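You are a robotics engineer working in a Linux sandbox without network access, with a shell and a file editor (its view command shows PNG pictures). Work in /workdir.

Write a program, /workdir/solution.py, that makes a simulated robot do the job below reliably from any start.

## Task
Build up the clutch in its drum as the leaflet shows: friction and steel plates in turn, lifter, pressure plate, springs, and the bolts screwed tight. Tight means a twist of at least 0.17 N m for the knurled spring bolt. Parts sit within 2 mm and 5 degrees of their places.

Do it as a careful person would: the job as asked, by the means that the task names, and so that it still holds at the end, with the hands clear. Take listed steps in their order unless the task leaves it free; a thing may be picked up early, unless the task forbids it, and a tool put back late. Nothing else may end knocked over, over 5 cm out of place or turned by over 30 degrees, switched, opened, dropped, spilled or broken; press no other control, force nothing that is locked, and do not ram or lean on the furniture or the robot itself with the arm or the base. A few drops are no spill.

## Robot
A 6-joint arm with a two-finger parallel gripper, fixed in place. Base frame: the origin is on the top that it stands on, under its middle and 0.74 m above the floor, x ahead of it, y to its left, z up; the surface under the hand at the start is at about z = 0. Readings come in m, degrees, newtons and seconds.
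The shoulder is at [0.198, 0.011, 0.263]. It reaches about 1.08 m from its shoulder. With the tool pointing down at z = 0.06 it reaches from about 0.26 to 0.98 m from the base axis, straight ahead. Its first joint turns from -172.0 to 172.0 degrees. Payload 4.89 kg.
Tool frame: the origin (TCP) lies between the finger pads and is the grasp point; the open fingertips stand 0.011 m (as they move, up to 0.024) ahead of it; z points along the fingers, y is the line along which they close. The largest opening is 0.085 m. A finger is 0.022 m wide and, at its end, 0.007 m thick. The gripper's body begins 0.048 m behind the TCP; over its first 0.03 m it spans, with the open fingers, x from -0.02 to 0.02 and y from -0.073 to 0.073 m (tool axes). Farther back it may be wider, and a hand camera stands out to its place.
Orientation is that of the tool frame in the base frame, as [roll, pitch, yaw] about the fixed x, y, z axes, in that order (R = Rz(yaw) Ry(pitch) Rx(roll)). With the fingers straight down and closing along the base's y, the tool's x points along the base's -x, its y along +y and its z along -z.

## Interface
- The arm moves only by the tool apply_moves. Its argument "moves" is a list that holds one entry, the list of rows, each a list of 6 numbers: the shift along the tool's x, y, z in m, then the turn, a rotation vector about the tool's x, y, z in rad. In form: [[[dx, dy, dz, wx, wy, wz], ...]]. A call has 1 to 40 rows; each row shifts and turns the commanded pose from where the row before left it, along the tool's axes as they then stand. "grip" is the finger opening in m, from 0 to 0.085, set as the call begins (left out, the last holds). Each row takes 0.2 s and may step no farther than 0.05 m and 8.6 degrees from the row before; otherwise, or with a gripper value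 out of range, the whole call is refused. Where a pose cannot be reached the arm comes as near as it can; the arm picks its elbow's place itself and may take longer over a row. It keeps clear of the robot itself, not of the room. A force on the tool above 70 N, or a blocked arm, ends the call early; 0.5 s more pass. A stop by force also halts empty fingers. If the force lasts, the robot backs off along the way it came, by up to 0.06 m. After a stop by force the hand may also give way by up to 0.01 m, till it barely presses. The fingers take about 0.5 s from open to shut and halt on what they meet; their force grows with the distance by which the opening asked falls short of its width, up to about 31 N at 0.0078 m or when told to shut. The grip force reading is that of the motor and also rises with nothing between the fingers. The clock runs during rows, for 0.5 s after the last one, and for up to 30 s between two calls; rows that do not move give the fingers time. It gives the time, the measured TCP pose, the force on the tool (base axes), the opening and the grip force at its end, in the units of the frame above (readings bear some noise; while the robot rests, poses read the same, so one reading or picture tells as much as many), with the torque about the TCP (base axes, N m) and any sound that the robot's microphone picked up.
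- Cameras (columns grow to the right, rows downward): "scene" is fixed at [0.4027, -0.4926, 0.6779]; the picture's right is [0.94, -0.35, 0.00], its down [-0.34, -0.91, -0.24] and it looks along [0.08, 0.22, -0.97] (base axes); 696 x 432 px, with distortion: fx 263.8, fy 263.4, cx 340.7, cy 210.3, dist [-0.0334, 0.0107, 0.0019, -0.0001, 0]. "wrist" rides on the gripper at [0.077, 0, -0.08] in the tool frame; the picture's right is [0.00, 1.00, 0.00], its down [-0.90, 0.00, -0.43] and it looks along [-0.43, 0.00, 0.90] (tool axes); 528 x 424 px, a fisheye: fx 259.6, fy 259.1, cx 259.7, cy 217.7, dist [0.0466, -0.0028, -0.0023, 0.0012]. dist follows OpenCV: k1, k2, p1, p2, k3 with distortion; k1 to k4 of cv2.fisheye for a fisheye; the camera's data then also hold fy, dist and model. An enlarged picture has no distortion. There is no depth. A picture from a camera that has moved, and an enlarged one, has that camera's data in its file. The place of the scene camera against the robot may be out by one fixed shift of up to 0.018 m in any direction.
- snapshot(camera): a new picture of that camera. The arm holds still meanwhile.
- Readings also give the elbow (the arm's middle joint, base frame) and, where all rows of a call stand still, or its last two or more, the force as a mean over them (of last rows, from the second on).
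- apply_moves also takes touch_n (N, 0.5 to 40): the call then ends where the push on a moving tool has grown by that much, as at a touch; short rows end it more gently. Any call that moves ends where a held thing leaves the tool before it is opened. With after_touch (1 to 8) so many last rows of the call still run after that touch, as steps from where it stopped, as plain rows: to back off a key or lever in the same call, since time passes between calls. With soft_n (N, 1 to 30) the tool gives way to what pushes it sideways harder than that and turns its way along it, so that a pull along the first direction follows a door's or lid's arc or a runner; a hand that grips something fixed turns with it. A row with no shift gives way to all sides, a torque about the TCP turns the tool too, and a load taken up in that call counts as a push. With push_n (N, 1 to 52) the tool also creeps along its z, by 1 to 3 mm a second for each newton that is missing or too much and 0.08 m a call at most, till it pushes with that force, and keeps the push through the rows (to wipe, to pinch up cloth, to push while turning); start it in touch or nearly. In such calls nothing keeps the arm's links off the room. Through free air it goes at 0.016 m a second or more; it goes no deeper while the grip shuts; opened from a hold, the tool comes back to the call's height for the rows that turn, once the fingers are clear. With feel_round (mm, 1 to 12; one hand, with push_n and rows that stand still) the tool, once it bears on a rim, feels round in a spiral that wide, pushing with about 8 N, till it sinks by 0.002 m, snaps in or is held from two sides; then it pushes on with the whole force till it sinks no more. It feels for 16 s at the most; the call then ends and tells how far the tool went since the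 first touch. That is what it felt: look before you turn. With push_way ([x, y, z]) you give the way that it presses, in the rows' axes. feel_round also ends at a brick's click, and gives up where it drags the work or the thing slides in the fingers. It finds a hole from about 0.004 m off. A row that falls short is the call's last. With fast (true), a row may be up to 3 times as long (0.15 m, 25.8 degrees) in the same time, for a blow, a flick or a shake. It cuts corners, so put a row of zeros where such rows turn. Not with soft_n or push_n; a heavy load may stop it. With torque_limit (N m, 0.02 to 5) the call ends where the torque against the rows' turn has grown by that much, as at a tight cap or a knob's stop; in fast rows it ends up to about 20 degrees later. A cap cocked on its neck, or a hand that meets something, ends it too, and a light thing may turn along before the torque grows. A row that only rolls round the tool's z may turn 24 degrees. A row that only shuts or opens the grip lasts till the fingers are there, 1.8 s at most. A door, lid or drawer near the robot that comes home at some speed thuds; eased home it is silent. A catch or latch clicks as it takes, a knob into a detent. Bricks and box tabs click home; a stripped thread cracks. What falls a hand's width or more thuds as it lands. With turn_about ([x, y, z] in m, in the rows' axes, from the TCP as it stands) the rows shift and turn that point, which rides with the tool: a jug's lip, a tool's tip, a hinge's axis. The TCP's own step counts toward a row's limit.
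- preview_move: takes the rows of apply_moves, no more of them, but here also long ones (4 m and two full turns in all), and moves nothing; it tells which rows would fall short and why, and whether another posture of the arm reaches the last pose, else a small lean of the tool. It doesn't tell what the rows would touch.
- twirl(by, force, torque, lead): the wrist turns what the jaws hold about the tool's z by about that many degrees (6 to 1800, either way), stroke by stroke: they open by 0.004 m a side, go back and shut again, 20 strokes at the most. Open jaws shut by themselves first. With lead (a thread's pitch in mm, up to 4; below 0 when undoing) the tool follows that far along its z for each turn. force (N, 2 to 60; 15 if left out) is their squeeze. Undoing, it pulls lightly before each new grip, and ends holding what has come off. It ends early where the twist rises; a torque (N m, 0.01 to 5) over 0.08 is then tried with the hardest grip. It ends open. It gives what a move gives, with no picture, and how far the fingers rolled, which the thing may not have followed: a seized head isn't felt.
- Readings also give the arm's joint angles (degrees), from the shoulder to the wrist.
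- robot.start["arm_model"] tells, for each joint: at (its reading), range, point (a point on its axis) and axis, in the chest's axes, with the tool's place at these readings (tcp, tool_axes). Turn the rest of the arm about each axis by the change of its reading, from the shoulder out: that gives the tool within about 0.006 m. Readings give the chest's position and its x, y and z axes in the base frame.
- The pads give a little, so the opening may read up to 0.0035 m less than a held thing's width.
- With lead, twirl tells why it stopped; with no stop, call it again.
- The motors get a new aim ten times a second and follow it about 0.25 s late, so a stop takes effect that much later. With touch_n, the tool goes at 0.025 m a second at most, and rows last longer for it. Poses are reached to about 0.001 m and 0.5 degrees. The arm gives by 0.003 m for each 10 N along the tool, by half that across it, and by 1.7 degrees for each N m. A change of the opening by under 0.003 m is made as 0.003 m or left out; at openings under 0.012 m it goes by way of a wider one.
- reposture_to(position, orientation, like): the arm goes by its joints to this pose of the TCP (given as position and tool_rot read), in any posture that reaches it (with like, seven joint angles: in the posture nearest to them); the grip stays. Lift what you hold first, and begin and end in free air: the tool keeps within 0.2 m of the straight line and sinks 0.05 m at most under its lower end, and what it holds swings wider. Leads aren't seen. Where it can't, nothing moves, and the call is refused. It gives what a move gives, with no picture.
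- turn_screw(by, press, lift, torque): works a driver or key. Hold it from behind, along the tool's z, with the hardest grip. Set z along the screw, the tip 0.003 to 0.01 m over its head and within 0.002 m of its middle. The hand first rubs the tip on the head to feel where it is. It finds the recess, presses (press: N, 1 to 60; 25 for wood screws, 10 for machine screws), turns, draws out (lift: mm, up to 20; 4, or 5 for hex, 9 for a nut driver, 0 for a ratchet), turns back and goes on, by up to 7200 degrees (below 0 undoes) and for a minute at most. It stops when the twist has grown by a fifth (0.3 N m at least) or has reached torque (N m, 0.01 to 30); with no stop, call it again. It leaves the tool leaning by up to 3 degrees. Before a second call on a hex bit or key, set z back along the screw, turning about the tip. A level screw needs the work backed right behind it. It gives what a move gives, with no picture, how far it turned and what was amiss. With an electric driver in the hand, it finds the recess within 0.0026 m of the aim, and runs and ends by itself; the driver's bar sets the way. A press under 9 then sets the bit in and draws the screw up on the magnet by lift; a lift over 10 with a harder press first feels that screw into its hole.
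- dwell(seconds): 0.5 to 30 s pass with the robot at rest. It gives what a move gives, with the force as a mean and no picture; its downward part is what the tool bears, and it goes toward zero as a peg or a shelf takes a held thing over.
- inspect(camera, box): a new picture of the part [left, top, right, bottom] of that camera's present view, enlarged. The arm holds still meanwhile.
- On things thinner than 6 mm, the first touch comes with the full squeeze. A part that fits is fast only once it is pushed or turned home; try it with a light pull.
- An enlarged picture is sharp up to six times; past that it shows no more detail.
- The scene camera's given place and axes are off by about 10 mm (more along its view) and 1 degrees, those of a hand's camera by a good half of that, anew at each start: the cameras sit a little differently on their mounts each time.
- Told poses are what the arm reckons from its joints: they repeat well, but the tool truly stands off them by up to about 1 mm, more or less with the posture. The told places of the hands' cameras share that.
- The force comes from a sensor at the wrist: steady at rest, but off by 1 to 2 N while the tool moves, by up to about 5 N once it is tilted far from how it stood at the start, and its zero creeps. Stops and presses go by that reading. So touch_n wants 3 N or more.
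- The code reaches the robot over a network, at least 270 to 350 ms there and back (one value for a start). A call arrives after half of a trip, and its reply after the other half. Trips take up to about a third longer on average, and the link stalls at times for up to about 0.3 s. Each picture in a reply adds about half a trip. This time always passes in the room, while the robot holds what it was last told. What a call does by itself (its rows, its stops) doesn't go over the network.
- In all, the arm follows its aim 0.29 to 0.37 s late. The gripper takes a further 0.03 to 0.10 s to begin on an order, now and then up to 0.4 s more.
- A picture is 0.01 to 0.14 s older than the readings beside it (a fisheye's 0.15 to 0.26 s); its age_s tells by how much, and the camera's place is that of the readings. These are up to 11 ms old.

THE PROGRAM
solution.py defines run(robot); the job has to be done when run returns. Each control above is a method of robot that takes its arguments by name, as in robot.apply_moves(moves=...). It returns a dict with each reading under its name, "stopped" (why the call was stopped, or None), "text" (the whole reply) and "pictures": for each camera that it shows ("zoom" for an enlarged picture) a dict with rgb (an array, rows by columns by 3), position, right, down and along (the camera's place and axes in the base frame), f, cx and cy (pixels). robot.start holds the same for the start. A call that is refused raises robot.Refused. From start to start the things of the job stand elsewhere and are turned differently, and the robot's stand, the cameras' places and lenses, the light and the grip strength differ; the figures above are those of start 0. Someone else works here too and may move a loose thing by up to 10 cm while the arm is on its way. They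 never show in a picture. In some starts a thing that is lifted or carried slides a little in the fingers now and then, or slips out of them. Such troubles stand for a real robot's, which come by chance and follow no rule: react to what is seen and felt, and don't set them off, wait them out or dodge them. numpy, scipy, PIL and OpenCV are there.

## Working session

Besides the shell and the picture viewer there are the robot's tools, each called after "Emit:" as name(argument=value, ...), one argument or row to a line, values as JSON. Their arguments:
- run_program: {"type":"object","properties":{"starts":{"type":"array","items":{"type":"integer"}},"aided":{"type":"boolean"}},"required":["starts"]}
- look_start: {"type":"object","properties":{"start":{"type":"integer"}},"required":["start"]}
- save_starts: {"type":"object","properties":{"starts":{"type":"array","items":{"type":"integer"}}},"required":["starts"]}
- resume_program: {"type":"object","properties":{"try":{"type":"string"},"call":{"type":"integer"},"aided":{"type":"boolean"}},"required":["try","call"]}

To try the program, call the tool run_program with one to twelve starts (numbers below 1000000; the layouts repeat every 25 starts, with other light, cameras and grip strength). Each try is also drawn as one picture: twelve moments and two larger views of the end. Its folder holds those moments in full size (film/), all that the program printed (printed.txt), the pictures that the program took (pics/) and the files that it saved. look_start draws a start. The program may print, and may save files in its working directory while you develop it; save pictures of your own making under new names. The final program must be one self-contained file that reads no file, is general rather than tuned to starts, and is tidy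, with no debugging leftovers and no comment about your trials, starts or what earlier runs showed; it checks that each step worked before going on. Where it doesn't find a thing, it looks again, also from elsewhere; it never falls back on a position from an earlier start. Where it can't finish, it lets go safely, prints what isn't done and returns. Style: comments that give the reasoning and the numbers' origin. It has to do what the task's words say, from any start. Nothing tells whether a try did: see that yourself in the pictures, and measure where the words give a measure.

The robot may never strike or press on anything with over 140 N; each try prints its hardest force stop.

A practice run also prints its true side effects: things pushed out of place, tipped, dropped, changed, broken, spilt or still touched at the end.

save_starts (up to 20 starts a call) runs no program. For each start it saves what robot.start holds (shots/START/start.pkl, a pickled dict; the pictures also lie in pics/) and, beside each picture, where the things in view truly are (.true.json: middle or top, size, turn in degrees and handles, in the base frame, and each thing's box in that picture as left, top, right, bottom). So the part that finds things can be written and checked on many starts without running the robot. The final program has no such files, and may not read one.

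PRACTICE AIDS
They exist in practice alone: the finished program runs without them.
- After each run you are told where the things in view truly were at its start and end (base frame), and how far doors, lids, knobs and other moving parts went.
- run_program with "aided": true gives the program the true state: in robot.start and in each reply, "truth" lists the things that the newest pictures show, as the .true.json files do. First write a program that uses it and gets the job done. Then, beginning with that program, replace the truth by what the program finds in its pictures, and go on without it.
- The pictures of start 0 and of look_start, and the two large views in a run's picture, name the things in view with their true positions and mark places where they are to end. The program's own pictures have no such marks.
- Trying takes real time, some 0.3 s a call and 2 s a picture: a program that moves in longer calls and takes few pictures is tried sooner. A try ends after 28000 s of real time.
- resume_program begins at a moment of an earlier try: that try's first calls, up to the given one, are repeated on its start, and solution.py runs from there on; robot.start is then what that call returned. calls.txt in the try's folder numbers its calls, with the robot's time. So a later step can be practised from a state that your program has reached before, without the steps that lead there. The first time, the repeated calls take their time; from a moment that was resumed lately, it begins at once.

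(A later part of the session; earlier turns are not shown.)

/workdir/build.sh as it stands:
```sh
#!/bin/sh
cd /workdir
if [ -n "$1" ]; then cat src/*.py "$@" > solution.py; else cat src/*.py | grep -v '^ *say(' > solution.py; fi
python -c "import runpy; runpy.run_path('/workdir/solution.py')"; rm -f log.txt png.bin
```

Emit:
run_program(
  starts=[101,34,46,49,31,33],
  aided=true,
)

```text
start 101: the program ran to its end; ended at 879 s after 364 calls; force stops 0; side effects: none; picture: runs/044_start101/film.png
truly, at the start (base frame, m): friction plate middle [0.747, -0.251, 0.016], turned -161.0 degrees; steel plate middle [0.908, -0.196, 0.015], turned -150.0 degrees; friction plate middle [0.802, -0.41, 0.016], turned -139.0 degrees; steel plate middle [0.963, -0.354, 0.015], turned -128.0 degrees; friction plate middle [0.35, -0.429, 0.016], turned -136.0 degrees; clutch lifter middle [0.547, -0.461, 0.014], turned 13.0 degrees; pressure plate middle [0.152, -0.477, 0.016], turned 159.0 degrees; clutch spring middle [0.244, -0.331, 0.008], turned 105.0 degrees; clutch spring middle [0.179, -0.33, 0.008], turned 103.0 degrees; clutch spring middle [0.503, -0.117, 0.008], turned -131.0 degrees; knurled spring bolt middle [0.28, -0.273, 0.02], turned 55.0 degrees; knurled spring bolt middle [0.425, -0.232, 0.012], turned 167.0 degrees; knurled spring bolt middle [0.189, -0.251, 0.02], turned 151.0 degrees; small parts stand middle [0.295, -0.25, 0.015], turned -180.0 degrees
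truly, at the end (base frame, m): friction plate middle [0.55, -0.31, 0.042], turned 90.0 degrees; friction plate middle [0.55, -0.31, 0.047], turned 45.0 degrees; steel plate middle [0.55, -0.31, 0.05], turned 180.0 degrees; friction plate middle [0.55, -0.31, 0.053], turned 135.0 degrees; clutch lifter middle [0.55, -0.31, 0.055], turned 79.0 degrees; pressure plate middle [0.55, -0.31, 0.06], turned 179.0 degrees; clutch spring middle [0.244, -0.331, 0.008], turned 105.0 degrees; clutch spring middle [0.179, -0.33, 0.008], turned 103.0 degrees; clutch spring middle [0.503, -0.117, 0.008], turned -131.0 degrees; knurled spring bolt middle [0.28, -0.273, 0.02], turned 55.0 degrees; knurled spring bolt middle [0.425, -0.232, 0.012], turned 167.0 degrees; knurled spring bolt middle [0.189, -0.251, 0.02], turned 151.0 degrees; leaflet middle [0.543, -0.625, 0.133], turned 180.0 degrees; ribbed drip mat middle [0.35, -0.429, 0.007], turned -180.0 degrees; ribbed drip mat middle [0.855, -0.303, 0.007], turned -161.0 degrees; small parts stand middle [0.295, -0.25, 0.015], turned -180.0 degrees
Setback: a pressure plate is not where it was seen.
Setback: injected.
Stopped: Exception('enough').
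Not done: fitting a spring, fitting a spring, fitting a spring, fitting a bolt, fitting a bolt, fitting a bolt, tightening a bolt, tightening a bolt, tightening a bolt.
calls 364 pics 106 t 878.4 cpu 107 missing [] fixtures 3 MB 191

start 34: the program ran to its end; ended at 907 s after 392 calls; force stops 0; side effects: none; picture: runs/044_start34/film.png
truly, at the start (base frame, m): friction plate middle [0.665, 0.488, 0.016], turned -129.0 degrees; steel plate middle [0.772, 0.621, 0.015], turned -118.0 degrees; friction plate middle [0.796, 0.383, 0.016], turned -107.0 degrees; steel plate middle [0.903, 0.516, 0.015], turned -96.0 degrees; friction plate middle [0.551, 0.015, 0.016], turned -91.0 degrees; clutch lifter middle [0.38, 0.002, 0.014], turned 118.0 degrees; pressure plate middle [0.355, -0.139, 0.016], turned -159.0 degrees; clutch spring middle [0.473, 0.281, 0.008], turned -152.0 degrees; clutch spring middle [0.312, 0.203, 0.008], turned 111.0 degrees; clutch spring middle [0.238, 0.174, 0.008], turned -135.0 degrees; knurled spring bolt middle [0.403, 0.286, 0.012], turned 63.0 degrees; knurled spring bolt middle [0.345, 0.257, 0.012], turned 140.0 degrees; knurled spring bolt middle [0.499, 0.321, 0.012], turned -40.0 degrees
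truly, at the end (base frame, m): friction plate middle [0.608, 0.241, 0.042], turned 135.0 degrees; friction plate middle [0.608, 0.24, 0.053], turned 135.0 degrees; friction plate middle [0.608, 0.241, 0.047], turned 180.0 degrees; clutch lifter middle [0.608, 0.241, 0.055], turned 65.0 degrees; pressure plate middle [0.608, 0.241, 0.06], turned -136.0 degrees; clutch spring middle [0.488, 0.289, 0.008], turned 27.0 degrees; clutch spring middle [0.312, 0.203, 0.008], turned 111.0 degrees; clutch spring middle [0.238, 0.174, 0.008], turned -135.0 degrees; knurled spring bolt middle [0.403, 0.286, 0.012], turned 63.0 degrees; knurled spring bolt middle [0.345, 0.257, 0.012], turned 140.0 degrees; knurled spring bolt middle [0.499, 0.321, 0.012], turned -40.0 degrees; leaflet middle [0.83, 0.019, 0.133], turned -135.0 degrees; ribbed drip mat middle [0.551, 0.015, 0.007], turned -135.0 degrees; ribbed drip mat middle [0.784, 0.502, 0.007], turned -129.0 degrees; small parts stand middle [0.385, 0.103, 0.015], turned -135.0 degrees
Setback: injected.
Stopped: Exception('enough').
Not done: fitting a spring, fitting a spring, fitting a spring, fitting a bolt, fitting a bolt, fitting a bolt, tightening a bolt, tightening a bolt, tightening a bolt.
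calls 392 pics 109 t 906.5 cpu 111 missing [] fixtures 3 MB 191

start 46: the program ran to its end; ended at 964 s after 377 calls; force stops 0; side effects: none; picture: runs/044_start46/film.png
truly, at the start (base frame, m): friction plate middle [0.239, 0.24, 0.016], turned -1.0 degrees; steel plate middle [0.069, 0.244, 0.015], turned 10.0 degrees; friction plate middle [0.243, 0.408, 0.016], turned 21.0 degrees; steel plate middle [0.073, 0.412, 0.015], turned 32.0 degrees; friction plate middle [0.656, 0.429, 0.016], turned 43.0 degrees; clutch lifter middle [0.361, 0.418, 0.014], turned 60.0 degrees; pressure plate middle [0.864, 0.385, 0.016], turned 150.0 degrees; clutch spring middle [0.357, 0.139, 0.008], turned 3.0 degrees; clutch spring middle [0.455, 0.163, 0.008], turned 33.0 degrees; clutch spring middle [0.815, 0.245, 0.016], turned -36.0 degrees; knurled spring bolt middle [0.903, 0.22, 0.012], turned -142.0 degrees; knurled spring bolt middle [0.552, 0.022, 0.012], turned -150.0 degrees; knurled spring bolt middle [0.533, 0.16, 0.012], turned 92.0 degrees; leaflet middle [0.45, 0.624, 0.133], turned 0.0 degrees; ribbed drip mat middle [0.156, 0.326, 0.007], turned -1.0 degrees
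truly, at the end (base frame, m): friction plate middle [0.45, 0.31, 0.053], turned 180.0 degrees; steel plate middle [0.45, 0.31, 0.05], turned -180.0 degrees; friction plate middle [0.45, 0.31, 0.047], turned 45.0 degrees; steel plate middle [0.45, 0.31, 0.045], turned 45.0 degrees; friction plate middle [0.45, 0.31, 0.042], turned 45.0 degrees; clutch lifter middle [0.45, 0.31, 0.055], turned -68.0 degrees; pressure plate middle [0.45, 0.31, 0.06], turned 0.0 degrees; clutch spring middle [0.357, 0.139, 0.008], turned 3.0 degrees; clutch spring middle [0.455, 0.163, 0.008], turned 33.0 degrees; clutch spring middle [0.815, 0.245, 0.016], turned -36.0 degrees; knurled spring bolt middle [0.903, 0.22, 0.012], turned -142.0 degrees; knurled spring bolt middle [0.552, 0.022, 0.012], turned -150.0 degrees; knurled spring bolt middle [0.533, 0.16, 0.012], turned 92.0 degrees; leaflet middle [0.45, 0.624, 0.133], turned 0.0 degrees; ribbed drip mat middle [0.156, 0.326, 0.007], turned -1.0 degrees; ribbed drip mat middle [0.656, 0.429, 0.007], turned -1.0 degrees
Setback: the part left the fingers.
Setback: the part left the fingers.
Setback: injected.
Stopped: Exception('enough').
Not done: fitting a spring, fitting a spring, fitting a spring, fitting a bolt, fitting a bolt, fitting a bolt, tightening a bolt, tightening a bolt, tightening a bolt.
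calls 377 pics 112 t 963.4 cpu 156 missing [] fixtures 3 MB 203

start 49: the program ran to its end; ended at 853 s after 357 calls; force stops 0; side effects: none; picture: runs/044_start49/film.png
truly, at the start (base frame, m): friction plate middle [0.124, 0.714, 0.016], turned -85.0 degrees; steel plate middle [0.109, 0.883, 0.015], turned -74.0 degrees; friction plate middle [0.291, 0.729, 0.016], turned -63.0 degrees; steel plate middle [0.276, 0.898, 0.015], turned -52.0 degrees; friction plate middle [0.374, 0.244, 0.016], turned -45.0 degrees; clutch lifter middle [0.127, 0.448, 0.014], turned -128.0 degrees; pressure plate middle [0.359, 0.025, 0.016], turned -24.0 degrees; clutch spring middle [0.398, 0.461, 0.008], turned -22.0 degrees; clutch spring middle [0.078, 0.206, 0.008], turned 13.0 degrees; clutch spring middle [0.173, 0.394, 0.008], turned -160.0 degrees; knurled spring bolt middle [0.03, 0.533, 0.012], turned 91.0 degrees; knurled spring bolt middle [0.094, 0.259, 0.012], turned -106.0 degrees; knurled spring bolt middle [0.245, 0.391, 0.009], turned 87.0 degrees
truly, at the end (base frame, m): friction plate middle [0.26, 0.5, 0.042], turned -90.0 degrees; friction plate middle [0.26, 0.5, 0.047], turned -180.0 degrees; friction plate middle [0.26, 0.5, 0.053], turned -45.0 degrees; clutch lifter middle [0.26, 0.5, 0.055], turned -66.0 degrees; pressure plate middle [0.26, 0.5, 0.06], turned 29.0 degrees; clutch spring middle [0.398, 0.461, 0.008], turned -22.0 degrees; clutch spring middle [0.078, 0.206, 0.008], turned 13.0 degrees; clutch spring middle [0.173, 0.394, 0.008], turned -160.0 degrees; knurled spring bolt middle [0.03, 0.533, 0.012], turned 91.0 degrees; knurled spring bolt middle [0.094, 0.259, 0.012], turned -106.0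 degrees; knurled spring bolt middle [0.245, 0.391, 0.009], turned 87.0 degrees; leaflet middle [0.539, 0.598, 0.133], turned -91.0 degrees; ribbed drip mat middle [0.374, 0.244, 0.007], turned -89.0 degrees; ribbed drip mat middle [0.2, 0.806, 0.007], turned -85.0 degrees; small parts stand middle [0.2, 0.245, 0.015], turned -90.0 degrees
Setback: injected.
Stopped: Exception('enough').
Not done: fitting a spring, fitting a spring, fitting a spring, fitting a bolt, fitting a bolt, fitting a bolt, tightening a bolt, tightening a bolt, tightening a bolt.
calls 357 pics 102 t 852.5 cpu 101 missing [] fixtures 3 MB 195

start 31: the program ran to its end; ended at 861 s after 360 calls; force stops 0; side effects: none; picture: runs/044_start31/film.png
truly, at the start (base frame, m): friction plate middle [0.34, 0.008, 0.016], turned -43.0 degrees; steel plate middle [0.216, 0.125, 0.015], turned -32.0 degrees; friction plate middle [0.455, 0.13, 0.016], turned -21.0 degrees; steel plate middle [0.331, 0.247, 0.015], turned -10.0 degrees; friction plate middle [0.755, -0.15, 0.016], turned -2.0 degrees; clutch lifter middle [0.549, -0.281, 0.014], turned 9.0 degrees; pressure plate middle [0.865, -0.327, 0.016], turned -48.0 degrees; clutch spring middle [0.477, -0.282, 0.008], turned 35.0 degrees; clutch spring middle [0.526, -0.376, 0.008], turned 49.0 degrees; clutch spring middle [0.554, -0.22, 0.013], turned -128.0 degrees; knurled spring bolt middle [0.441, -0.151, 0.009], turned -162.0 degrees; knurled spring bolt middle [0.605, -0.205, 0.012], turned 139.0 degrees; knurled spring bolt middle [0.672, -0.327, 0.02], turned -131.0 degrees; ribbed drip mat middle [0.755, -0.15, 0.007], turned -46.0 degrees; leaflet middle [0.759, 0.123, 0.133], turned -45.0 degrees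; small parts stand middle [0.675, -0.321, 0.015], turned -45.0 degrees
truly, at the end (base frame, m): friction plate middle [0.537, -0.099, 0.053], turned 45.0 degrees; friction plate middle [0.538, -0.098, 0.047], turned 0.0 degrees; friction plate middle [0.537, -0.099, 0.042], turned 0.0 degrees; clutch lifter middle [0.538, -0.099, 0.055], turned -122.0 degrees; pressure plate middle [0.538, -0.099, 0.06], turned -166.0 degrees; clutch spring middle [0.477, -0.282, 0.008], turned 35.0 degrees; clutch spring middle [0.526, -0.376, 0.008], turned 49.0 degrees; clutch spring middle [0.554, -0.22, 0.013], turned -128.0 degrees; knurled spring bolt middle [0.441, -0.151, 0.009], turned -162.0 degrees; knurled spring bolt middle [0.605, -0.205, 0.012], turned 139.0 degrees; knurled spring bolt middle [0.672, -0.327, 0.02], turned -131.0 degrees; leaflet middle [0.759, 0.123, 0.133], turned -45.0 degrees; ribbed drip mat middle [0.336, 0.128, 0.007], turned -43.0 degrees; ribbed drip mat middle [0.755, -0.15, 0.007], turned -46.0 degrees; small parts stand middle [0.675, -0.321, 0.015], turned -45.0 degrees
Setback: injected.
Stopped: Exception('enough').
Not done: fitting a spring, fitting a spring, fitting a spring, fitting a bolt, fitting a bolt, fitting a bolt, tightening a bolt, tightening a bolt, tightening a bolt.
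calls 360 pics 105 t 860.5 cpu 115 missing [] fixtures 3 MB 191

start 33: the program ran to its end; ended at 908 s after 365 calls; force stops 0; side effects: none; picture: runs/044_start33/film.png
truly, at the start (base frame, m): friction plate middle [0.155, 0.547, 0.016], turned -86.0 degrees; steel plate middle [0.143, 0.717, 0.015], turned -75.0 degrees; friction plate middle [0.323, 0.559, 0.016], turned -64.0 degrees; steel plate middle [0.311, 0.729, 0.015], turned -53.0 degrees; friction plate middle [0.429, 0.149, 0.016], turned -42.0 degrees; clutch lifter middle [0.327, 0.173, 0.01], turned 97.0 degrees; pressure plate middle [0.314, -0.165, 0.016], turned 111.0 degrees; clutch spring middle [0.038, 0.259, 0.008], turned -30.0 degrees; clutch spring middle [0.376, 0.291, 0.018], turned -21.0 degrees; clutch spring middle [0.436, 0.327, 0.008], turned 126.0 degrees; knurled spring bolt middle [0.237, 0.296, 0.022], turned 53.0 degrees; knurled spring bolt middle [0.399, -0.036, 0.012], turned 8.0 degrees; knurled spring bolt middle [0.19, 0.381, 0.012], turned 163.0 degrees; leaflet middle [0.624, 0.35, 0.133], turned -90.0 degrees; ribbed drip mat middle [0.429, 0.149, 0.007], turned -86.0 degrees; ribbed drip mat middle [0.233, 0.638, 0.007], turned -86.0 degrees
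truly, at the end (base frame, m): friction plate middle [0.31, 0.35, 0.053], turned -90.0 degrees; steel plate middle [0.31, 0.35, 0.05], turned -90.0 degrees; friction plate middle [0.31, 0.35, 0.042], turned -180.0 degrees; steel plate middle [0.31, 0.35, 0.045], turned 135.0 degrees; friction plate middle [0.311, 0.35, 0.047], turned -45.0 degrees; clutch lifter middle [0.31, 0.35, 0.055], turned -101.0 degrees; pressure plate middle [0.31, 0.35, 0.06], turned 150.0 degrees; clutch spring middle [0.038, 0.259, 0.008], turned -30.0 degrees; clutch spring middle [0.376, 0.291, 0.018], turned -21.0 degrees; clutch spring middle [0.436, 0.327, 0.008], turned 126.0 degrees; knurled spring bolt middle [0.237, 0.296, 0.022], turned 53.0 degrees; knurled spring bolt middle [0.399, -0.036, 0.012], turned 8.0 degrees; knurled spring bolt middle [0.19, 0.381, 0.012], turned 163.0 degrees; ribbed drip mat middle [0.429, 0.149, 0.007], turned -86.0 degrees; small parts stand middle [0.259, 0.073, 0.015], turned -87.0 degrees; ribbed drip mat middle [0.233, 0.638, 0.007], turned -86.0 degrees
Setback: injected.
Stopped: Exception('enough').
Not done: fitting a spring, fitting a spring, fitting a spring, fitting a bolt, fitting a bolt, fitting a bolt, tightening a bolt, tightening a bolt, tightening a bolt.
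calls 365 pics 107 t 907.9 cpu 146 missing [] fixtures 3 MB 207
```

```bash
cd /workdir && for s in 101 34 46 49 31 33; do grep -A8 "INJECT drop" runs/044_start$s/log.txt | grep examine | cut -c1-170; done; sed -i "s/LAST.get('cap', 3000)/LAST.get('cap', 4200)/" dev/log.py; ./build.sh && grep -n "LOG\|truth\|say(\| P(" solution.py; wc -l solution.py; rm -rf /tmp/src_045; cp -r src /tmp/src_045; cp solution.py /tmp/solution_045.py
```

```text
812 c334 p99   examine [pressure plate] [ 664.  -283.3   16. ] -> pressure plate(654.3 -276.4 48.9 y28 t35){err [0.3 0.6 0.9] y64 t35}
851 c367 p102   examine [pressure plate] [485.4 257.8  16. ] -> pressure plate(487.1 244.2 40.5 y-176 t35){err [0.1 0.2 0.5] y-141 t35}
908 c355 p105   examine [pressure plate] [402.  244.1  16. ] -> pressure plate(396.0 216.4 44.8 y-37 t41){err [-0.  -0.6  0.8] y-129 t41}
786 c330 p95   examine [pressure plate] [196.5 507.5  62.9] -> pressure plate(179.0 492.3 54.3 y-104 t59){err [-1.   0.3  0.3] y152 t59}
796 c335 p98   examine [pressure plate] [ 435.6 -154.6   16. ] -> pressure plate(422.7 -163.1 24.0 y-61 t16){err [ 0.7 -1.1  1. ] y-31 t16}
847 c338 p100   examine [pressure plate] [276.  345.8  63. ] -> pressure plate(278.5 349.7 79.6 y1 t7){err [-0.5  0.7  0.6] y151 t8}
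2342 solution.py
```

Emit:
run_program(
  starts=[104,106,107,108,109,110,112,113,120,121,122,123],
)

```text
start 104: the program ran to its end; ended at 1798 s after 616 calls; force stops 0; side effects: none; picture: runs/045_start104/film.png
truly, at the start (base frame, m): friction plate middle [0.348, -0.036, 0.016], turned -46.0 degrees; steel plate middle [0.229, 0.085, 0.015], turned -35.0 degrees; friction plate middle [0.468, 0.081, 0.016], turned -24.0 degrees; steel plate middle [0.35, 0.203, 0.015], turned -13.0 degrees; friction plate middle [0.805, -0.198, 0.016], turned 7.0 degrees; clutch lifter middle [0.771, -0.198, 0.02], turned 25.0 degrees; pressure plate middle [0.957, -0.307, 0.016], turned -51.0 degrees; clutch spring middle [0.661, -0.319, 0.016], turned 91.0 degrees; clutch spring middle [0.586, -0.274, 0.008], turned 63.0 degrees; clutch spring middle [0.683, -0.525, 0.008], turned 75.0 degrees; knurled spring bolt middle [0.397, -0.196, 0.012], turned -137.0 degrees; knurled spring bolt middle [0.874, -0.453, 0.012], turned -26.0 degrees; knurled spring bolt middle [0.514, -0.281, 0.012], turned 101.0 degrees; leaflet middle [0.795, 0.088, 0.133], turned -45.0 degrees; ribbed drip mat middle [0.349, 0.083, 0.007], turned -46.0 degrees
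truly, at the end (base frame, m): friction plate middle [0.572, -0.134, 0.052], turned 180.0 degrees; steel plate middle [0.573, -0.134, 0.05], turned 135.0 degrees; friction plate middle [0.573, -0.135, 0.042], turned 0.0 degrees; friction plate middle [0.573, -0.134, 0.047], turned 0.0 degrees; clutch lifter middle [0.573, -0.134, 0.055], turned 9.0 degrees; pressure plate middle [0.572, -0.134, 0.06], turned 75.0 degrees; clutch spring middle [0.58, -0.163, 0.061], turned 15.0 degrees; clutch spring middle [0.544, -0.126, 0.061], turned 28.0 degrees; clutch spring middle [0.594, -0.113, 0.061], turned -45.0 degrees; knurled spring bolt middle [0.581, -0.163, 0.071], turned 100.0 degrees; knurled spring bolt middle [0.594, -0.113, 0.071], turned 171.0 degrees; knurled spring bolt middle [0.544, -0.126, 0.071], turned 39.0 degrees; small parts stand middle [0.711, -0.357, 0.015], turned -45.0 degrees; ribbed drip mat middle [0.805, -0.198, 0.007], turned -37.0 degrees; leaflet middle [0.795, 0.088, 0.133], turned -45.0 degrees; ribbed drip mat middle [0.349, 0.083, 0.007], turned -46.0 degrees
The clutch is built up and its bolts are tight.

start 106: the program ran to its end; ended at 1813 s after 625 calls; force stops 0; side effects: none; picture: runs/045_start106/film.png
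truly, at the start (base frame, m): friction plate middle [0.34, 0.008, 0.016], turned -43.0 degrees; steel plate middle [0.216, 0.125, 0.015], turned -32.0 degrees; friction plate middle [0.455, 0.13, 0.016], turned -21.0 degrees; steel plate middle [0.331, 0.247, 0.015], turned -10.0 degrees; friction plate middle [0.755, -0.15, 0.016], turned -2.0 degrees; clutch lifter middle [0.549, -0.281, 0.014], turned 9.0 degrees; pressure plate middle [0.865, -0.327, 0.016], turned -48.0 degrees; clutch spring middle [0.477, -0.282, 0.008], turned 35.0 degrees; clutch spring middle [0.526, -0.376, 0.008], turned 49.0 degrees; clutch spring middle [0.554, -0.22, 0.013], turned -128.0 degrees; knurled spring bolt middle [0.441, -0.151, 0.009], turned -162.0 degrees; knurled spring bolt middle [0.605, -0.205, 0.012], turned 139.0 degrees; knurled spring bolt middle [0.672, -0.327, 0.02], turned -131.0 degrees
truly, at the end (base frame, m): friction plate middle [0.537, -0.099, 0.052], turned 0.0 degrees; steel plate middle [0.537, -0.098, 0.05], turned 135.0 degrees; friction plate middle [0.538, -0.099, 0.042], turned 0.0 degrees; friction plate middle [0.538, -0.098, 0.047], turned 0.0 degrees; clutch lifter middle [0.537, -0.098, 0.055], turned -173.0 degrees; pressure plate middle [0.537, -0.098, 0.06], turned -46.0 degrees; clutch spring middle [0.545, -0.128, 0.061], turned 17.0 degrees; clutch spring middle [0.508, -0.091, 0.061], turned 74.0 degrees; clutch spring middle [0.558, -0.077, 0.061], turned -91.0 degrees; knurled spring bolt middle [0.559, -0.078, 0.071], turned -62.0 degrees; knurled spring bolt middle [0.545, -0.128, 0.071], turned -11.0 degrees; knurled spring bolt middle [0.508, -0.091, 0.071], turned -56.0 degrees; ribbed drip mat middle [0.755, -0.15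, 0.007], turned -46.0 degrees; small parts stand middle [0.675, -0.321, 0.015], turned -45.0 degrees; leaflet middle [0.759, 0.123, 0.133], turned -45.0 degrees; ribbed drip mat middle [0.336, 0.127, 0.007], turned -43.0 degrees
The clutch is built up and its bolts are tight.

start 107: the program ran to its end; ended at 1976 s after 656 calls; force stops 0; side effects: none; picture: runs/045_start107/film.png
truly, at the start (base frame, m): friction plate middle [0.359, -0.144, 0.016], turned -44.0 degrees; steel plate middle [0.237, -0.025, 0.015], turned -33.0 degrees; friction plate middle [0.476, -0.023, 0.016], turned -22.0 degrees; steel plate middle [0.355, 0.095, 0.015], turned -11.0 degrees; friction plate middle [0.818, -0.224, 0.016], turned -1.0 degrees; clutch lifter middle [0.689, -0.224, 0.014], turned 44.0 degrees; pressure plate middle [1.018, -0.312, 0.016], turned 94.0 degrees; clutch spring middle [0.785, -0.431, 0.016], turned 108.0 degrees; clutch spring middle [0.543, -0.481, 0.008], turned -42.0 degrees; clutch spring middle [0.485, -0.346, 0.008], turned -173.0 degrees; knurled spring bolt middle [0.489, -0.241, 0.012], turned -15.0 degrees; knurled spring bolt middle [0.692, -0.465, 0.012], turned -11.0 degrees
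truly, at the end (base frame, m): friction plate middle [0.608, -0.169, 0.052], turned -45.0 degrees; steel plate middle [0.608, -0.169, 0.05], turned 134.0 degrees; friction plate middle [0.608, -0.17, 0.042], turned 0.0 degrees; steel plate middle [0.608, -0.17, 0.045], turned -180.0 degrees; friction plate middle [0.608, -0.169, 0.047], turned 0.0 degrees; clutch lifter middle [0.608, -0.169, 0.055], turned 111.0 degrees; pressure plate middle [0.608, -0.169, 0.06], turned -165.0 degrees; clutch spring middle [0.616, -0.198, 0.061], turned 16.0 degrees; clutch spring middle [0.579, -0.161, 0.061], turned 122.0 degrees; clutch spring middle [0.63, -0.148, 0.061], turned -44.0 degrees; knurled spring bolt middle [0.616, -0.198, 0.071], turned -145.0 degrees; knurled spring bolt middle [0.629, -0.148, 0.072], turned 148.0 degrees; knurled spring bolt middle [0.579, -0.162, 0.071], turned 146.0 degrees; ribbed drip mat middle [0.818, -0.224, 0.007], turned -45.0 degrees; small parts stand middle [0.746, -0.392, 0.015], turned -45.0 degrees; leaflet middle [0.776, 0.109, 0.133], turned -45.0 degrees
The clutch is built up and its bolts are tight.

start 108: the program ran to its end; ended at 2191 s after 726 calls; force stops 0; side effects: none; picture: runs/045_start108/film.png
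truly, at the start (base frame, m): friction plate middle [0.155, 0.547, 0.016], turned -86.0 degrees; steel plate middle [0.143, 0.717, 0.015], turned -75.0 degrees; friction plate middle [0.323, 0.559, 0.016], turned -64.0 degrees; steel plate middle [0.311, 0.729, 0.015], turned -53.0 degrees; friction plate middle [0.429, 0.149, 0.016], turned -42.0 degrees; clutch lifter middle [0.327, 0.173, 0.01], turned 97.0 degrees; pressure plate middle [0.314, -0.165, 0.016], turned 111.0 degrees; clutch spring middle [0.038, 0.259, 0.008], turned -30.0 degrees; clutch spring middle [0.376, 0.291, 0.018], turned -21.0 degrees; clutch spring middle [0.436, 0.327, 0.008], turned 126.0 degrees; knurled spring bolt middle [0.237, 0.296, 0.022], turned 53.0 degrees; knurled spring bolt middle [0.399, -0.036, 0.012], turned 8.0 degrees; knurled spring bolt middle [0.19, 0.381, 0.012], turned 163.0 degrees; ribbed drip mat middle [0.233, 0.638, 0.007], turned -86.0 degrees
truly, at the end (base frame, m): friction plate middle [0.311, 0.35, 0.047], turned -90.0 degrees; steel plate middle [0.31, 0.35, 0.05], turned -90.0 degrees; friction plate middle [0.31, 0.35, 0.052], turned 135.0 degrees; friction plate middle [0.31, 0.35, 0.042], turned -45.0 degrees; clutch lifter middle [0.31, 0.35, 0.055], turned -102.0 degrees; pressure plate middle [0.31, 0.35, 0.06], turned 150.0 degrees; clutch spring middle [0.34, 0.35, 0.061], turned 61.0 degrees; clutch spring middle [0.295, 0.323, 0.061], turned 5.0 degrees; clutch spring middle [0.295, 0.376, 0.061], turned 15.0 degrees; knurled spring bolt middle [0.295, 0.376, 0.071], turned -136.0 degrees; knurled spring bolt middle [0.34, 0.35, 0.072], turned 154.0 degrees; knurled spring bolt middle [0.295, 0.324, 0.071], turned -2.0 degrees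; leaflet middle [0.624, 0.35, 0.133], turned -90.0 degrees; ribbed drip mat middle [0.233, 0.638, 0.007], turned -86.0 degrees; ribbed drip mat middle [0.429, 0.149, 0.007], turned -86.0 degrees; small parts stand middle [0.259, 0.073, 0.015], turned -87.0 degrees
Setback: the part left the fingers.
The clutch is built up and its bolts are tight.

start 109: the program ran to its end; ended at 1892 s after 632 calls; force stops 0; side effects: none; picture: runs/045_start109/film.png
truly, at the start (base frame, m): friction plate middle [0.665, 0.488, 0.016], turned -129.0 degrees; steel plate middle [0.772, 0.621, 0.015], turned -118.0 degrees; friction plate middle [0.796, 0.383, 0.016], turned -107.0 degrees; steel plate middle [0.903, 0.516, 0.015], turned -96.0 degrees; friction plate middle [0.551, 0.015, 0.016], turned -91.0 degrees; clutch lifter middle [0.38, 0.002, 0.014], turned 118.0 degrees; pressure plate middle [0.355, -0.139, 0.016], turned -159.0 degrees; clutch spring middle [0.473, 0.281, 0.008], turned -152.0 degrees; clutch spring middle [0.312, 0.203, 0.008], turned 111.0 degrees; clutch spring middle [0.238, 0.174, 0.008], turned -135.0 degrees; knurled spring bolt middle [0.403, 0.286, 0.012], turned 63.0 degrees; knurled spring bolt middle [0.345, 0.257, 0.012], turned 140.0 degrees; knurled spring bolt middle [0.499, 0.321, 0.012], turned -40.0 degrees; ribbed drip mat middle [0.551, 0.015, 0.007], turned -135.0 degrees; small parts stand middle [0.385, 0.103, 0.015], turned -135.0 degrees; leaflet middle [0.83, 0.019, 0.133], turned -135.0 degrees
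truly, at the end (base frame, m): friction plate middle [0.608, 0.241, 0.047], turned 135.0 degrees; friction plate middle [0.608, 0.24, 0.052], turned 90.0 degrees; steel plate middle [0.608, 0.24, 0.05], turned -135.0 degrees; friction plate middle [0.608, 0.241, 0.042], turned -180.0 degrees; clutch lifter middle [0.609, 0.241, 0.055], turned 93.0 degrees; pressure plate middle [0.609, 0.241, 0.06], turned -135.0 degrees; clutch spring middle [0.616, 0.27, 0.061], turned 162.0 degrees; clutch spring middle [0.579, 0.233, 0.061], turned 113.0 degrees; clutch spring middle [0.629, 0.22, 0.061], turned 45.0 degrees; knurled spring bolt middle [0.579, 0.233, 0.072], turned -158.0 degrees; knurled spring bolt middle [0.629, 0.219, 0.072], turned 147.0 degrees; knurled spring bolt middle [0.616, 0.27, 0.072], turned 47.0 degrees; leaflet middle [0.83, 0.019, 0.133], turned -135.0 degrees; ribbed drip mat middle [0.784, 0.502, 0.007], turned -129.0 degrees; ribbed drip mat middle [0.551, 0.015, 0.007], turned -135.0 degrees; small parts stand middle [0.385, 0.103, 0.015], turned -135.0 degrees
Setback: a spring is not where it was seen.
The clutch is built up and its bolts are tight.

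start 110: the program ran to its end; ended at 1896 s after 654 calls; force stops 0; side effects: none; picture: runs/045_start110/film.png
truly, at the start (base frame, m): friction plate middle [0.254, -0.229, 0.016], turned -85.0 degrees; steel plate middle [0.238, -0.06, 0.015], turned -74.0 degrees; friction plate middle [0.421, -0.213, 0.016], turned -63.0 degrees; steel plate middle [0.405, -0.044, 0.015], turned -52.0 degrees; friction plate middle [0.429, -0.65, 0.016], turned -46.0 degrees; clutch lifter middle [0.487, -0.653, 0.031], turned -174.0 degrees; pressure plate middle [0.537, -0.87, 0.016], turned -38.0 degrees; clutch spring middle [0.177, -0.737, 0.008], turned 38.0 degrees; clutch spring middle [0.169, -0.506, 0.008], turned -41.0 degrees; clutch spring middle [0.322, -0.715, 0.008], turned 168.0 degrees; knurled spring bolt middle [0.122, -0.661, 0.012], turned -30.0 degrees; knurled spring bolt middle [0.192, -0.856, 0.012], turned -85.0 degrees; knurled spring bolt middle [0.266, -0.761, 0.02], turned 145.0 degrees; leaflet middle [0.624, -0.45, 0.133], turned -90.0 degrees; ribbed drip mat middle [0.329, -0.136, 0.007], turned -85.0 degrees
truly, at the end (base frame, m): friction plate middle [0.31, -0.45, 0.047], turned -135.0 degrees; steel plate middle [0.31, -0.45, 0.05], turned 90.0 degrees; friction plate middle [0.31, -0.451, 0.042], turned 135.0 degrees; steel plate middle [0.31, -0.45, 0.045], turned 135.0 degrees; friction plate middle [0.31, -0.45, 0.052], turned -45.0 degrees; clutch lifter middle [0.31, -0.45, 0.055], turned 83.0 degrees; pressure plate middle [0.31, -0.45, 0.06], turned 30.0 degrees; clutch spring middle [0.295, -0.424, 0.061], turned 92.0 degrees; clutch spring middle [0.34, -0.45, 0.061], turned 99.0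 degrees; clutch spring middle [0.295, -0.475, 0.061], turned 77.0 degrees; knurled spring bolt middle [0.295, -0.424, 0.071], turned -95.0 degrees; knurled spring bolt middle [0.34, -0.45, 0.071], turned 155.0 degrees; knurled spring bolt middle [0.295, -0.476, 0.071], turned 118.0 degrees; ribbed drip mat middle [0.429, -0.65, 0.007], turned -90.0 degrees; small parts stand middle [0.249, -0.685, 0.015], turned -88.0 degrees; leaflet middle [0.624, -0.45, 0.133], turned -90.0 degrees
The clutch is built up and its bolts are tight.

start 112: the program ran to its end; ended at 1750 s after 586 calls; force stops 0; side effects: none; picture: runs/045_start112/film.png
truly, at the start (base frame, m): friction plate middle [0.39, -0.108, 0.016], turned -41.0 degrees; steel plate middle [0.261, 0.002, 0.015], turned -30.0 degrees; friction plate middle [0.499, 0.019, 0.016], turned -19.0 degrees; steel plate middle [0.37, 0.13, 0.015], turned -8.0 degrees; friction plate middle [0.834, -0.227, 0.016], turned -1.0 degrees; clutch lifter middle [0.763, -0.36, 0.022], turned -3.0 degrees; pressure plate middle [0.963, -0.486, 0.016], turned 115.0 degrees; clutch spring middle [0.565, -0.32, 0.008], turned -103.0 degrees; clutch spring middle [0.796, -0.595, 0.008], turned 177.0 degrees; clutch spring middle [0.718, -0.296, 0.016], turned 121.0 degrees; knurled spring bolt middle [0.45, -0.241, 0.012], turned -114.0 degrees; knurled spring bolt middle [0.72, -0.557, 0.012], turned 62.0 degrees; knurled spring bolt middle [0.525, -0.487, 0.012], turned 43.0 degrees
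truly, at the end (base frame, m): friction plate middle [0.608, -0.17, 0.052], turned -45.0 degrees; steel plate middle [0.608, -0.17, 0.05], turned 135.0 degrees; friction plate middle [0.608, -0.17, 0.047], turned 0.0 degrees; steel plate middle [0.609, -0.17, 0.045], turned 0.0 degrees; friction plate middle [0.609, -0.169, 0.042], turned 0.0 degrees; clutch lifter middle [0.608, -0.17, 0.055], turned 101.0 degrees; pressure plate middle [0.608, -0.17, 0.06], turned -165.0 degrees; clutch spring middle [0.579, -0.162, 0.061], turned -57.0 degrees; clutch spring middle [0.615, -0.199, 0.061], turned 165.0 degrees; clutch spring middle [0.629, -0.149, 0.061], turned 151.0 degrees; knurled spring bolt middle [0.579, -0.162, 0.072], turned 172.0 degrees; knurled spring bolt middle [0.616, -0.199, 0.071], turned -128.0 degrees; knurled spring bolt middle [0.629, -0.148, 0.072], turned -160.0 degrees; small parts stand middle [0.746, -0.392, 0.015], turned -45.0 degrees; ribbed drip mat middle [0.834, -0.227, 0.007], turned -45.0 degrees; leaflet middle [0.83, 0.052, 0.133], turned -45.0 degrees
The clutch is built up and its bolts are tight.

start 113: the program ran to its end; ended at 2317 s after 788 calls; force stops 0; side effects: none; picture: runs/045_start113/film.png
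truly, at the start (base frame, m): friction plate middle [0.213, 0.293, 0.016], turned -86.0 degrees; steel plate middle [0.202, 0.463, 0.015], turned -75.0 degrees; friction plate middle [0.381, 0.304, 0.016], turned -64.0 degrees; steel plate middle [0.369, 0.474, 0.015], turned -53.0 degrees; friction plate middle [0.418, -0.178, 0.016], turned -47.0 degrees; clutch lifter middle [0.368, -0.116, 0.02], turned -107.0 degrees; pressure plate middle [0.492, -0.389, 0.016], turned -85.0 degrees; clutch spring middle [0.17, 0.044, 0.008], turned 107.0 degrees; clutch spring middle [0.182, 0.111, 0.008], turned 2.0 degrees; clutch spring middle [0.289, -0.39, 0.008], turned -14.0 degrees; knurled spring bolt middle [0.342, -0.046, 0.012], turned -98.0 degrees; knurled spring bolt middle [0.226, -0.026, 0.022], turned -135.0 degrees; knurled spring bolt middle [0.154, -0.321, 0.012], turned 112.0 degrees; ribbed drip mat middle [0.418, -0.178, 0.007], turned -91.0 degrees; leaflet middle [0.624, 0.05, 0.133], turned -90.0 degrees; small parts stand middle [0.25, -0.205, 0.015], turned -90.0 degrees
truly, at the end (base frame, m): friction plate middle [0.31, 0.05, 0.047], turned -90.0 degrees; friction plate middle [0.31, 0.05, 0.042], turned 180.0 degrees; steel plate middle [0.309, 0.05, 0.05], turned 135.0 degrees; friction plate middle [0.31, 0.05, 0.052], turned -135.0 degrees; clutch lifter middle [0.31, 0.05, 0.055], turned -94.0 degrees; pressure plate middle [0.31, 0.05, 0.06], turned 30.0 degrees; clutch spring middle [0.295, 0.024, 0.061], turned 148.0 degrees; clutch spring middle [0.295, 0.076, 0.061], turned -122.0 degrees; clutch spring middle [0.34, 0.05, 0.061], turned -45.0 degrees; knurled spring bolt middle [0.295, 0.076, 0.071], turned 7.0 degrees;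 knurled spring bolt middle [0.295, 0.024, 0.071], turned -138.0 degrees; knurled spring bolt middle [0.34, 0.05, 0.072], turned 15.0 degrees; ribbed drip mat middle [0.291, 0.384, 0.007], turned -86.0 degrees; leaflet middle [0.624, 0.05, 0.133], turned -90.0 degrees; small parts stand middle [0.25, -0.205, 0.015], turned -90.0 degrees; ribbed drip mat middle [0.418, -0.178, 0.007], turned -91.0 degrees
Setback: the part left the fingers.
The clutch is built up and its bolts are tight.

start 120: the program ran to its end; ended at 1933 s after 668 calls; force stops 0; side effects: none; picture: runs/045_start120/film.png
truly, at the start (base frame, m): friction plate middle [0.146, 0.745, 0.016], turned -97.0 degrees; steel plate middle [0.166, 0.914, 0.015], turned -86.0 degrees; friction plate middle [0.313, 0.726, 0.016], turned -75.0 degrees; steel plate middle [0.333, 0.894, 0.015], turned -64.0 degrees; friction plate middle [0.364, 0.302, 0.016], turned -32.0 degrees; clutch lifter middle [0.331, 0.404, 0.014], turned 117.0 degrees; pressure plate middle [0.443, 0.082, 0.016], turned 64.0 degrees; clutch spring middle [0.07, 0.312, 0.008], turned 21.0 degrees; clutch spring middle [0.299, 0.081, 0.008], turned 4.0 degrees; clutch spring middle [0.127, 0.343, 0.008], turned 158.0 degrees; knurled spring bolt middle [0.089, 0.44, 0.012], turned 122.0 degrees; knurled spring bolt middle [0.222, 0.299, 0.02], turned -20.0 degrees; knurled spring bolt middle [0.105, 0.521, 0.012], turned -27.0 degrees; leaflet middle [0.574, 0.5, 0.133], turned -90.0 degrees; ribbed drip mat middle [0.364, 0.302, 0.007], turned -76.0 degrees
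truly, at the end (base frame, m): friction plate middle [0.26, 0.5, 0.052], turned 90.0 degrees; friction plate middle [0.26, 0.5, 0.047], turned 180.0 degrees; steel plate middle [0.26, 0.5, 0.05], turned 90.0 degrees; friction plate middle [0.26, 0.501, 0.042], turned -45.0 degrees; clutch lifter middle [0.26, 0.5, 0.055], turned 21.0 degrees; pressure plate middle [0.26, 0.5, 0.06], turned 30.0 degrees; clutch spring middle [0.29, 0.501, 0.061], turned -91.0 degrees; clutch spring middle [0.245, 0.526, 0.061], turned 32.0 degrees; clutch spring middle [0.245, 0.475, 0.061], turned 15.0 degrees; knurled spring bolt middle [0.245, 0.474, 0.071], turned 83.0 degrees; knurled spring bolt middle [0.245, 0.526, 0.071], turned 49.0 degrees; knurled spring bolt middle [0.29, 0.5, 0.071], turned -51.0 degrees; leaflet middle [0.574, 0.5, 0.133], turned -90.0 degrees; ribbed drip mat middle [0.364, 0.302, 0.007], turned -76.0 degrees; ribbed drip mat middle [0.239, 0.82, 0.007], turned -97.0 degrees; small parts stand middle [0.2, 0.245, 0.015], turned -90.0 degrees
Setback: the fingers met something on the way to a friction plate.
The clutch is built up and its bolts are tight.

start 121: the program ran to its end; ended at 1915 s after 653 calls; force stops 0; side effects: none; picture: runs/045_start121/film.png
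truly, at the start (base frame, m): friction plate middle [0.239, 0.24, 0.016], turned -1.0 degrees; steel plate middle [0.069, 0.244, 0.015], turned 10.0 degrees; friction plate middle [0.243, 0.408, 0.016], turned 21.0 degrees; steel plate middle [0.073, 0.412, 0.015], turned 32.0 degrees; friction plate middle [0.656, 0.429, 0.016], turned 43.0 degrees; clutch lifter middle [0.361, 0.418, 0.014], turned 60.0 degrees; pressure plate middle [0.864, 0.385, 0.016], turned 150.0 degrees; clutch spring middle [0.357, 0.139, 0.008], turned 3.0 degrees; clutch spring middle [0.455, 0.163, 0.008], turned 33.0 degrees; clutch spring middle [0.815, 0.245, 0.016], turned -36.0 degrees; knurled spring bolt middle [0.903, 0.22, 0.012], turned -142.0 degrees; knurled spring bolt middle [0.552, 0.022, 0.012], turned -150.0 degrees; knurled spring bolt middle [0.533, 0.16, 0.012], turned 92.0 degrees; small parts stand middle [0.714, 0.222, 0.015], turned 5.0 degrees
truly, at the end (base frame, m): friction plate middle [0.45, 0.309, 0.052], turned 0.0 degrees; steel plate middle [0.45, 0.31, 0.05], turned 0.0 degrees; friction plate middle [0.451, 0.31, 0.042], turned 45.0 degrees; steel plate middle [0.45, 0.31, 0.045], turned 45.0 degrees; friction plate middle [0.45, 0.31, 0.047], turned 45.0 degrees; clutch lifter middle [0.45, 0.31, 0.055], turned -133.0 degrees; pressure plate middle [0.45, 0.31, 0.06], turned 120.0 degrees; clutch spring middle [0.45, 0.34, 0.061], turned -180.0 degrees; clutch spring middle [0.423, 0.295, 0.061], turned 75.0 degrees; clutch spring middle [0.476, 0.295, 0.061], turned -150.0 degrees; knurled spring bolt middle [0.476, 0.295, 0.071], turned -106.0 degrees; knurled spring bolt middle [0.424, 0.295, 0.071], turned 1.0 degrees; knurled spring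 bolt middle [0.45, 0.34, 0.072], turned 56.0 degrees; ribbed drip mat middle [0.656, 0.429, 0.007], turned -1.0 degrees; leaflet middle [0.45, 0.624, 0.133], turned 0.0 degrees; small parts stand middle [0.714, 0.222, 0.015], turned 5.0 degrees
The clutch is built up and its bolts are tight.

start 122: the program ran to its end; ended at 2292 s after 750 calls; force stops 0; side effects: none; picture: runs/045_start122/film.png
truly, at the start (base frame, m): friction plate middle [0.227, -0.232, 0.016], turned -87.0 degrees; steel plate middle [0.217, -0.062, 0.015], turned -76.0 degrees; friction plate middle [0.395, -0.222, 0.016], turned -65.0 degrees; steel plate middle [0.385, -0.052, 0.015], turned -54.0 degrees; friction plate middle [0.426, -0.686, 0.016], turned -41.0 degrees; clutch lifter middle [0.293, -0.718, 0.022], turned -149.0 degrees; pressure plate middle [0.518, -0.892, 0.016], turned 128.0 degrees; clutch spring middle [0.389, -0.365, 0.018], turned 54.0 degrees; clutch spring middle [0.173, -0.675, 0.008], turned -85.0 degrees; clutch spring middle [0.385, -0.862, 0.008], turned 82.0 degrees; knurled spring bolt middle [0.282, -0.767, 0.02], turned -10.0 degrees; knurled spring bolt middle [0.427, -0.474, 0.012], turned 31.0 degrees; knurled spring bolt middle [0.041, -0.743, 0.012], turned -20.0 degrees; small parts stand middle [0.255, -0.69, 0.015], turned -91.0 degrees; ribbed drip mat middle [0.306, -0.142, 0.007], turned -87.0 degrees
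truly, at the end (base frame, m): friction plate middle [0.31, -0.45, 0.052], turned -90.0 degrees; steel plate middle [0.31, -0.45, 0.05], turned -90.0 degrees; friction plate middle [0.31, -0.45, 0.047], turned 135.0 degrees; steel plate middle [0.311, -0.45, 0.045], turned 135.0 degrees; friction plate middle [0.31, -0.449, 0.042], turned -45.0 degrees; clutch lifter middle [0.31, -0.45, 0.055], turned 59.0 degrees; pressure plate middle [0.31, -0.449, 0.06], turned -90.0 degrees; clutch spring middle [0.294, -0.476, 0.061], turned 117.0 degrees; clutch spring middle [0.34, -0.449, 0.061], turned -117.0 degrees; clutch spring middle [0.295, -0.424, 0.061], turned 162.0 degrees; knurled spring bolt middle [0.295, -0.476, 0.071], turned -6.0 degrees; knurled spring bolt middle [0.34, -0.45, 0.071], turned -80.0 degrees; knurled spring bolt middle [0.295, -0.424, 0.071], turned -147.0 degrees; ribbed drip mat middle [0.426, -0.686, 0.007], turned -85.0 degrees; small parts stand middle [0.255, -0.69, 0.015], turned -91.0 degrees; leaflet middle [0.624, -0.45, 0.133], turned -90.0 degrees
Setback: a pressure plate is not where it was seen.
Setback: the part left the fingers.
Setback: a bolt is not where it was seen.
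Setback: the part left the fingers.
The clutch is built up and its bolts are tight.

start 123: the program ran to its end; ended at 2150 s after 710 calls; force stops 0; side effects: none; picture: runs/045_start123/film.png
truly, at the start (base frame, m): friction plate middle [0.788, -0.209, 0.016], turned 168.0 degrees; steel plate middle [0.955, -0.243, 0.015], turned 179.0 degrees; friction plate middle [0.754, -0.373, 0.016], turned -170.0 degrees; steel plate middle [0.921, -0.408, 0.015], turned -159.0 degrees; friction plate middle [0.35, -0.429, 0.016], turned -136.0 degrees; clutch lifter middle [0.35, -0.514, 0.01], turned 21.0 degrees; pressure plate middle [0.109, -0.424, 0.016], turned 159.0 degrees; clutch spring middle [0.52, -0.151, 0.008], turned -123.0 degrees; clutch spring middle [0.383, -0.289, 0.016], turned -16.0 degrees; clutch spring middle [0.365, -0.164, 0.008], turned -79.0 degrees; knurled spring bolt middle [0.178, -0.154, 0.012], turned 165.0 degrees; knurled spring bolt middle [0.295, -0.035, 0.012], turned 32.0 degrees; knurled spring bolt middle [0.495, -0.233, 0.022], turned 106.0 degrees
truly, at the end (base frame, m): friction plate middle [0.55, -0.31, 0.042], turned 0.0 degrees; steel plate middle [0.55, -0.309, 0.05], turned 180.0 degrees; friction plate middle [0.55, -0.31, 0.047], turned 90.0 degrees; steel plate middle [0.55, -0.31, 0.045], turned -180.0 degrees; friction plate middle [0.55, -0.31, 0.053], turned 135.0 degrees; clutch lifter middle [0.55, -0.31, 0.055], turned 124.0 degrees; pressure plate middle [0.55, -0.31, 0.06], turned -60.0 degrees; clutch spring middle [0.524, -0.295, 0.061], turned -74.0 degrees; clutch spring middle [0.576, -0.295, 0.061], turned 103.0 degrees; clutch spring middle [0.55, -0.339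, 0.061], turned -180.0 degrees; knurled spring bolt middle [0.55, -0.34, 0.072], turned 112.0 degrees; knurled spring bolt middle [0.576, -0.295, 0.072], turned -144.0 degrees; knurled spring bolt middle [0.524, -0.295, 0.072], turned 168.0 degrees; leaflet middle [0.55, -0.624, 0.133], turned -180.0 degrees; ribbed drip mat middle [0.855, -0.308, 0.007], turned 168.0 degrees; ribbed drip mat middle [0.35, -0.429, 0.007], turned -180.0 degrees
The clutch is built up and its bolts are tight.
```

```bash
cd /workdir && cmp solution.py /tmp/solution_045.py && echo same && python -m py_compile solution.py && echo compiles && grep -nE "truth|open\(|imwrite|pickle|np\.save" solution.py | head; ls -d runs/045_*; tail -n 25 runs/045_start122/printed.txt
```

```text
same
compiles
runs/045_start104
runs/045_start106
runs/045_start107
runs/045_start108
runs/045_start109
runs/045_start110
runs/045_start112
runs/045_start113
runs/045_start120
runs/045_start121
runs/045_start122
runs/045_start123
Setback: a pressure plate is not where it was seen.
Setback: the part left the fingers.
Setback: a bolt is not where it was seen.
Setback: the part left the fingers.
The clutch is built up and its bolts are tight.
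```

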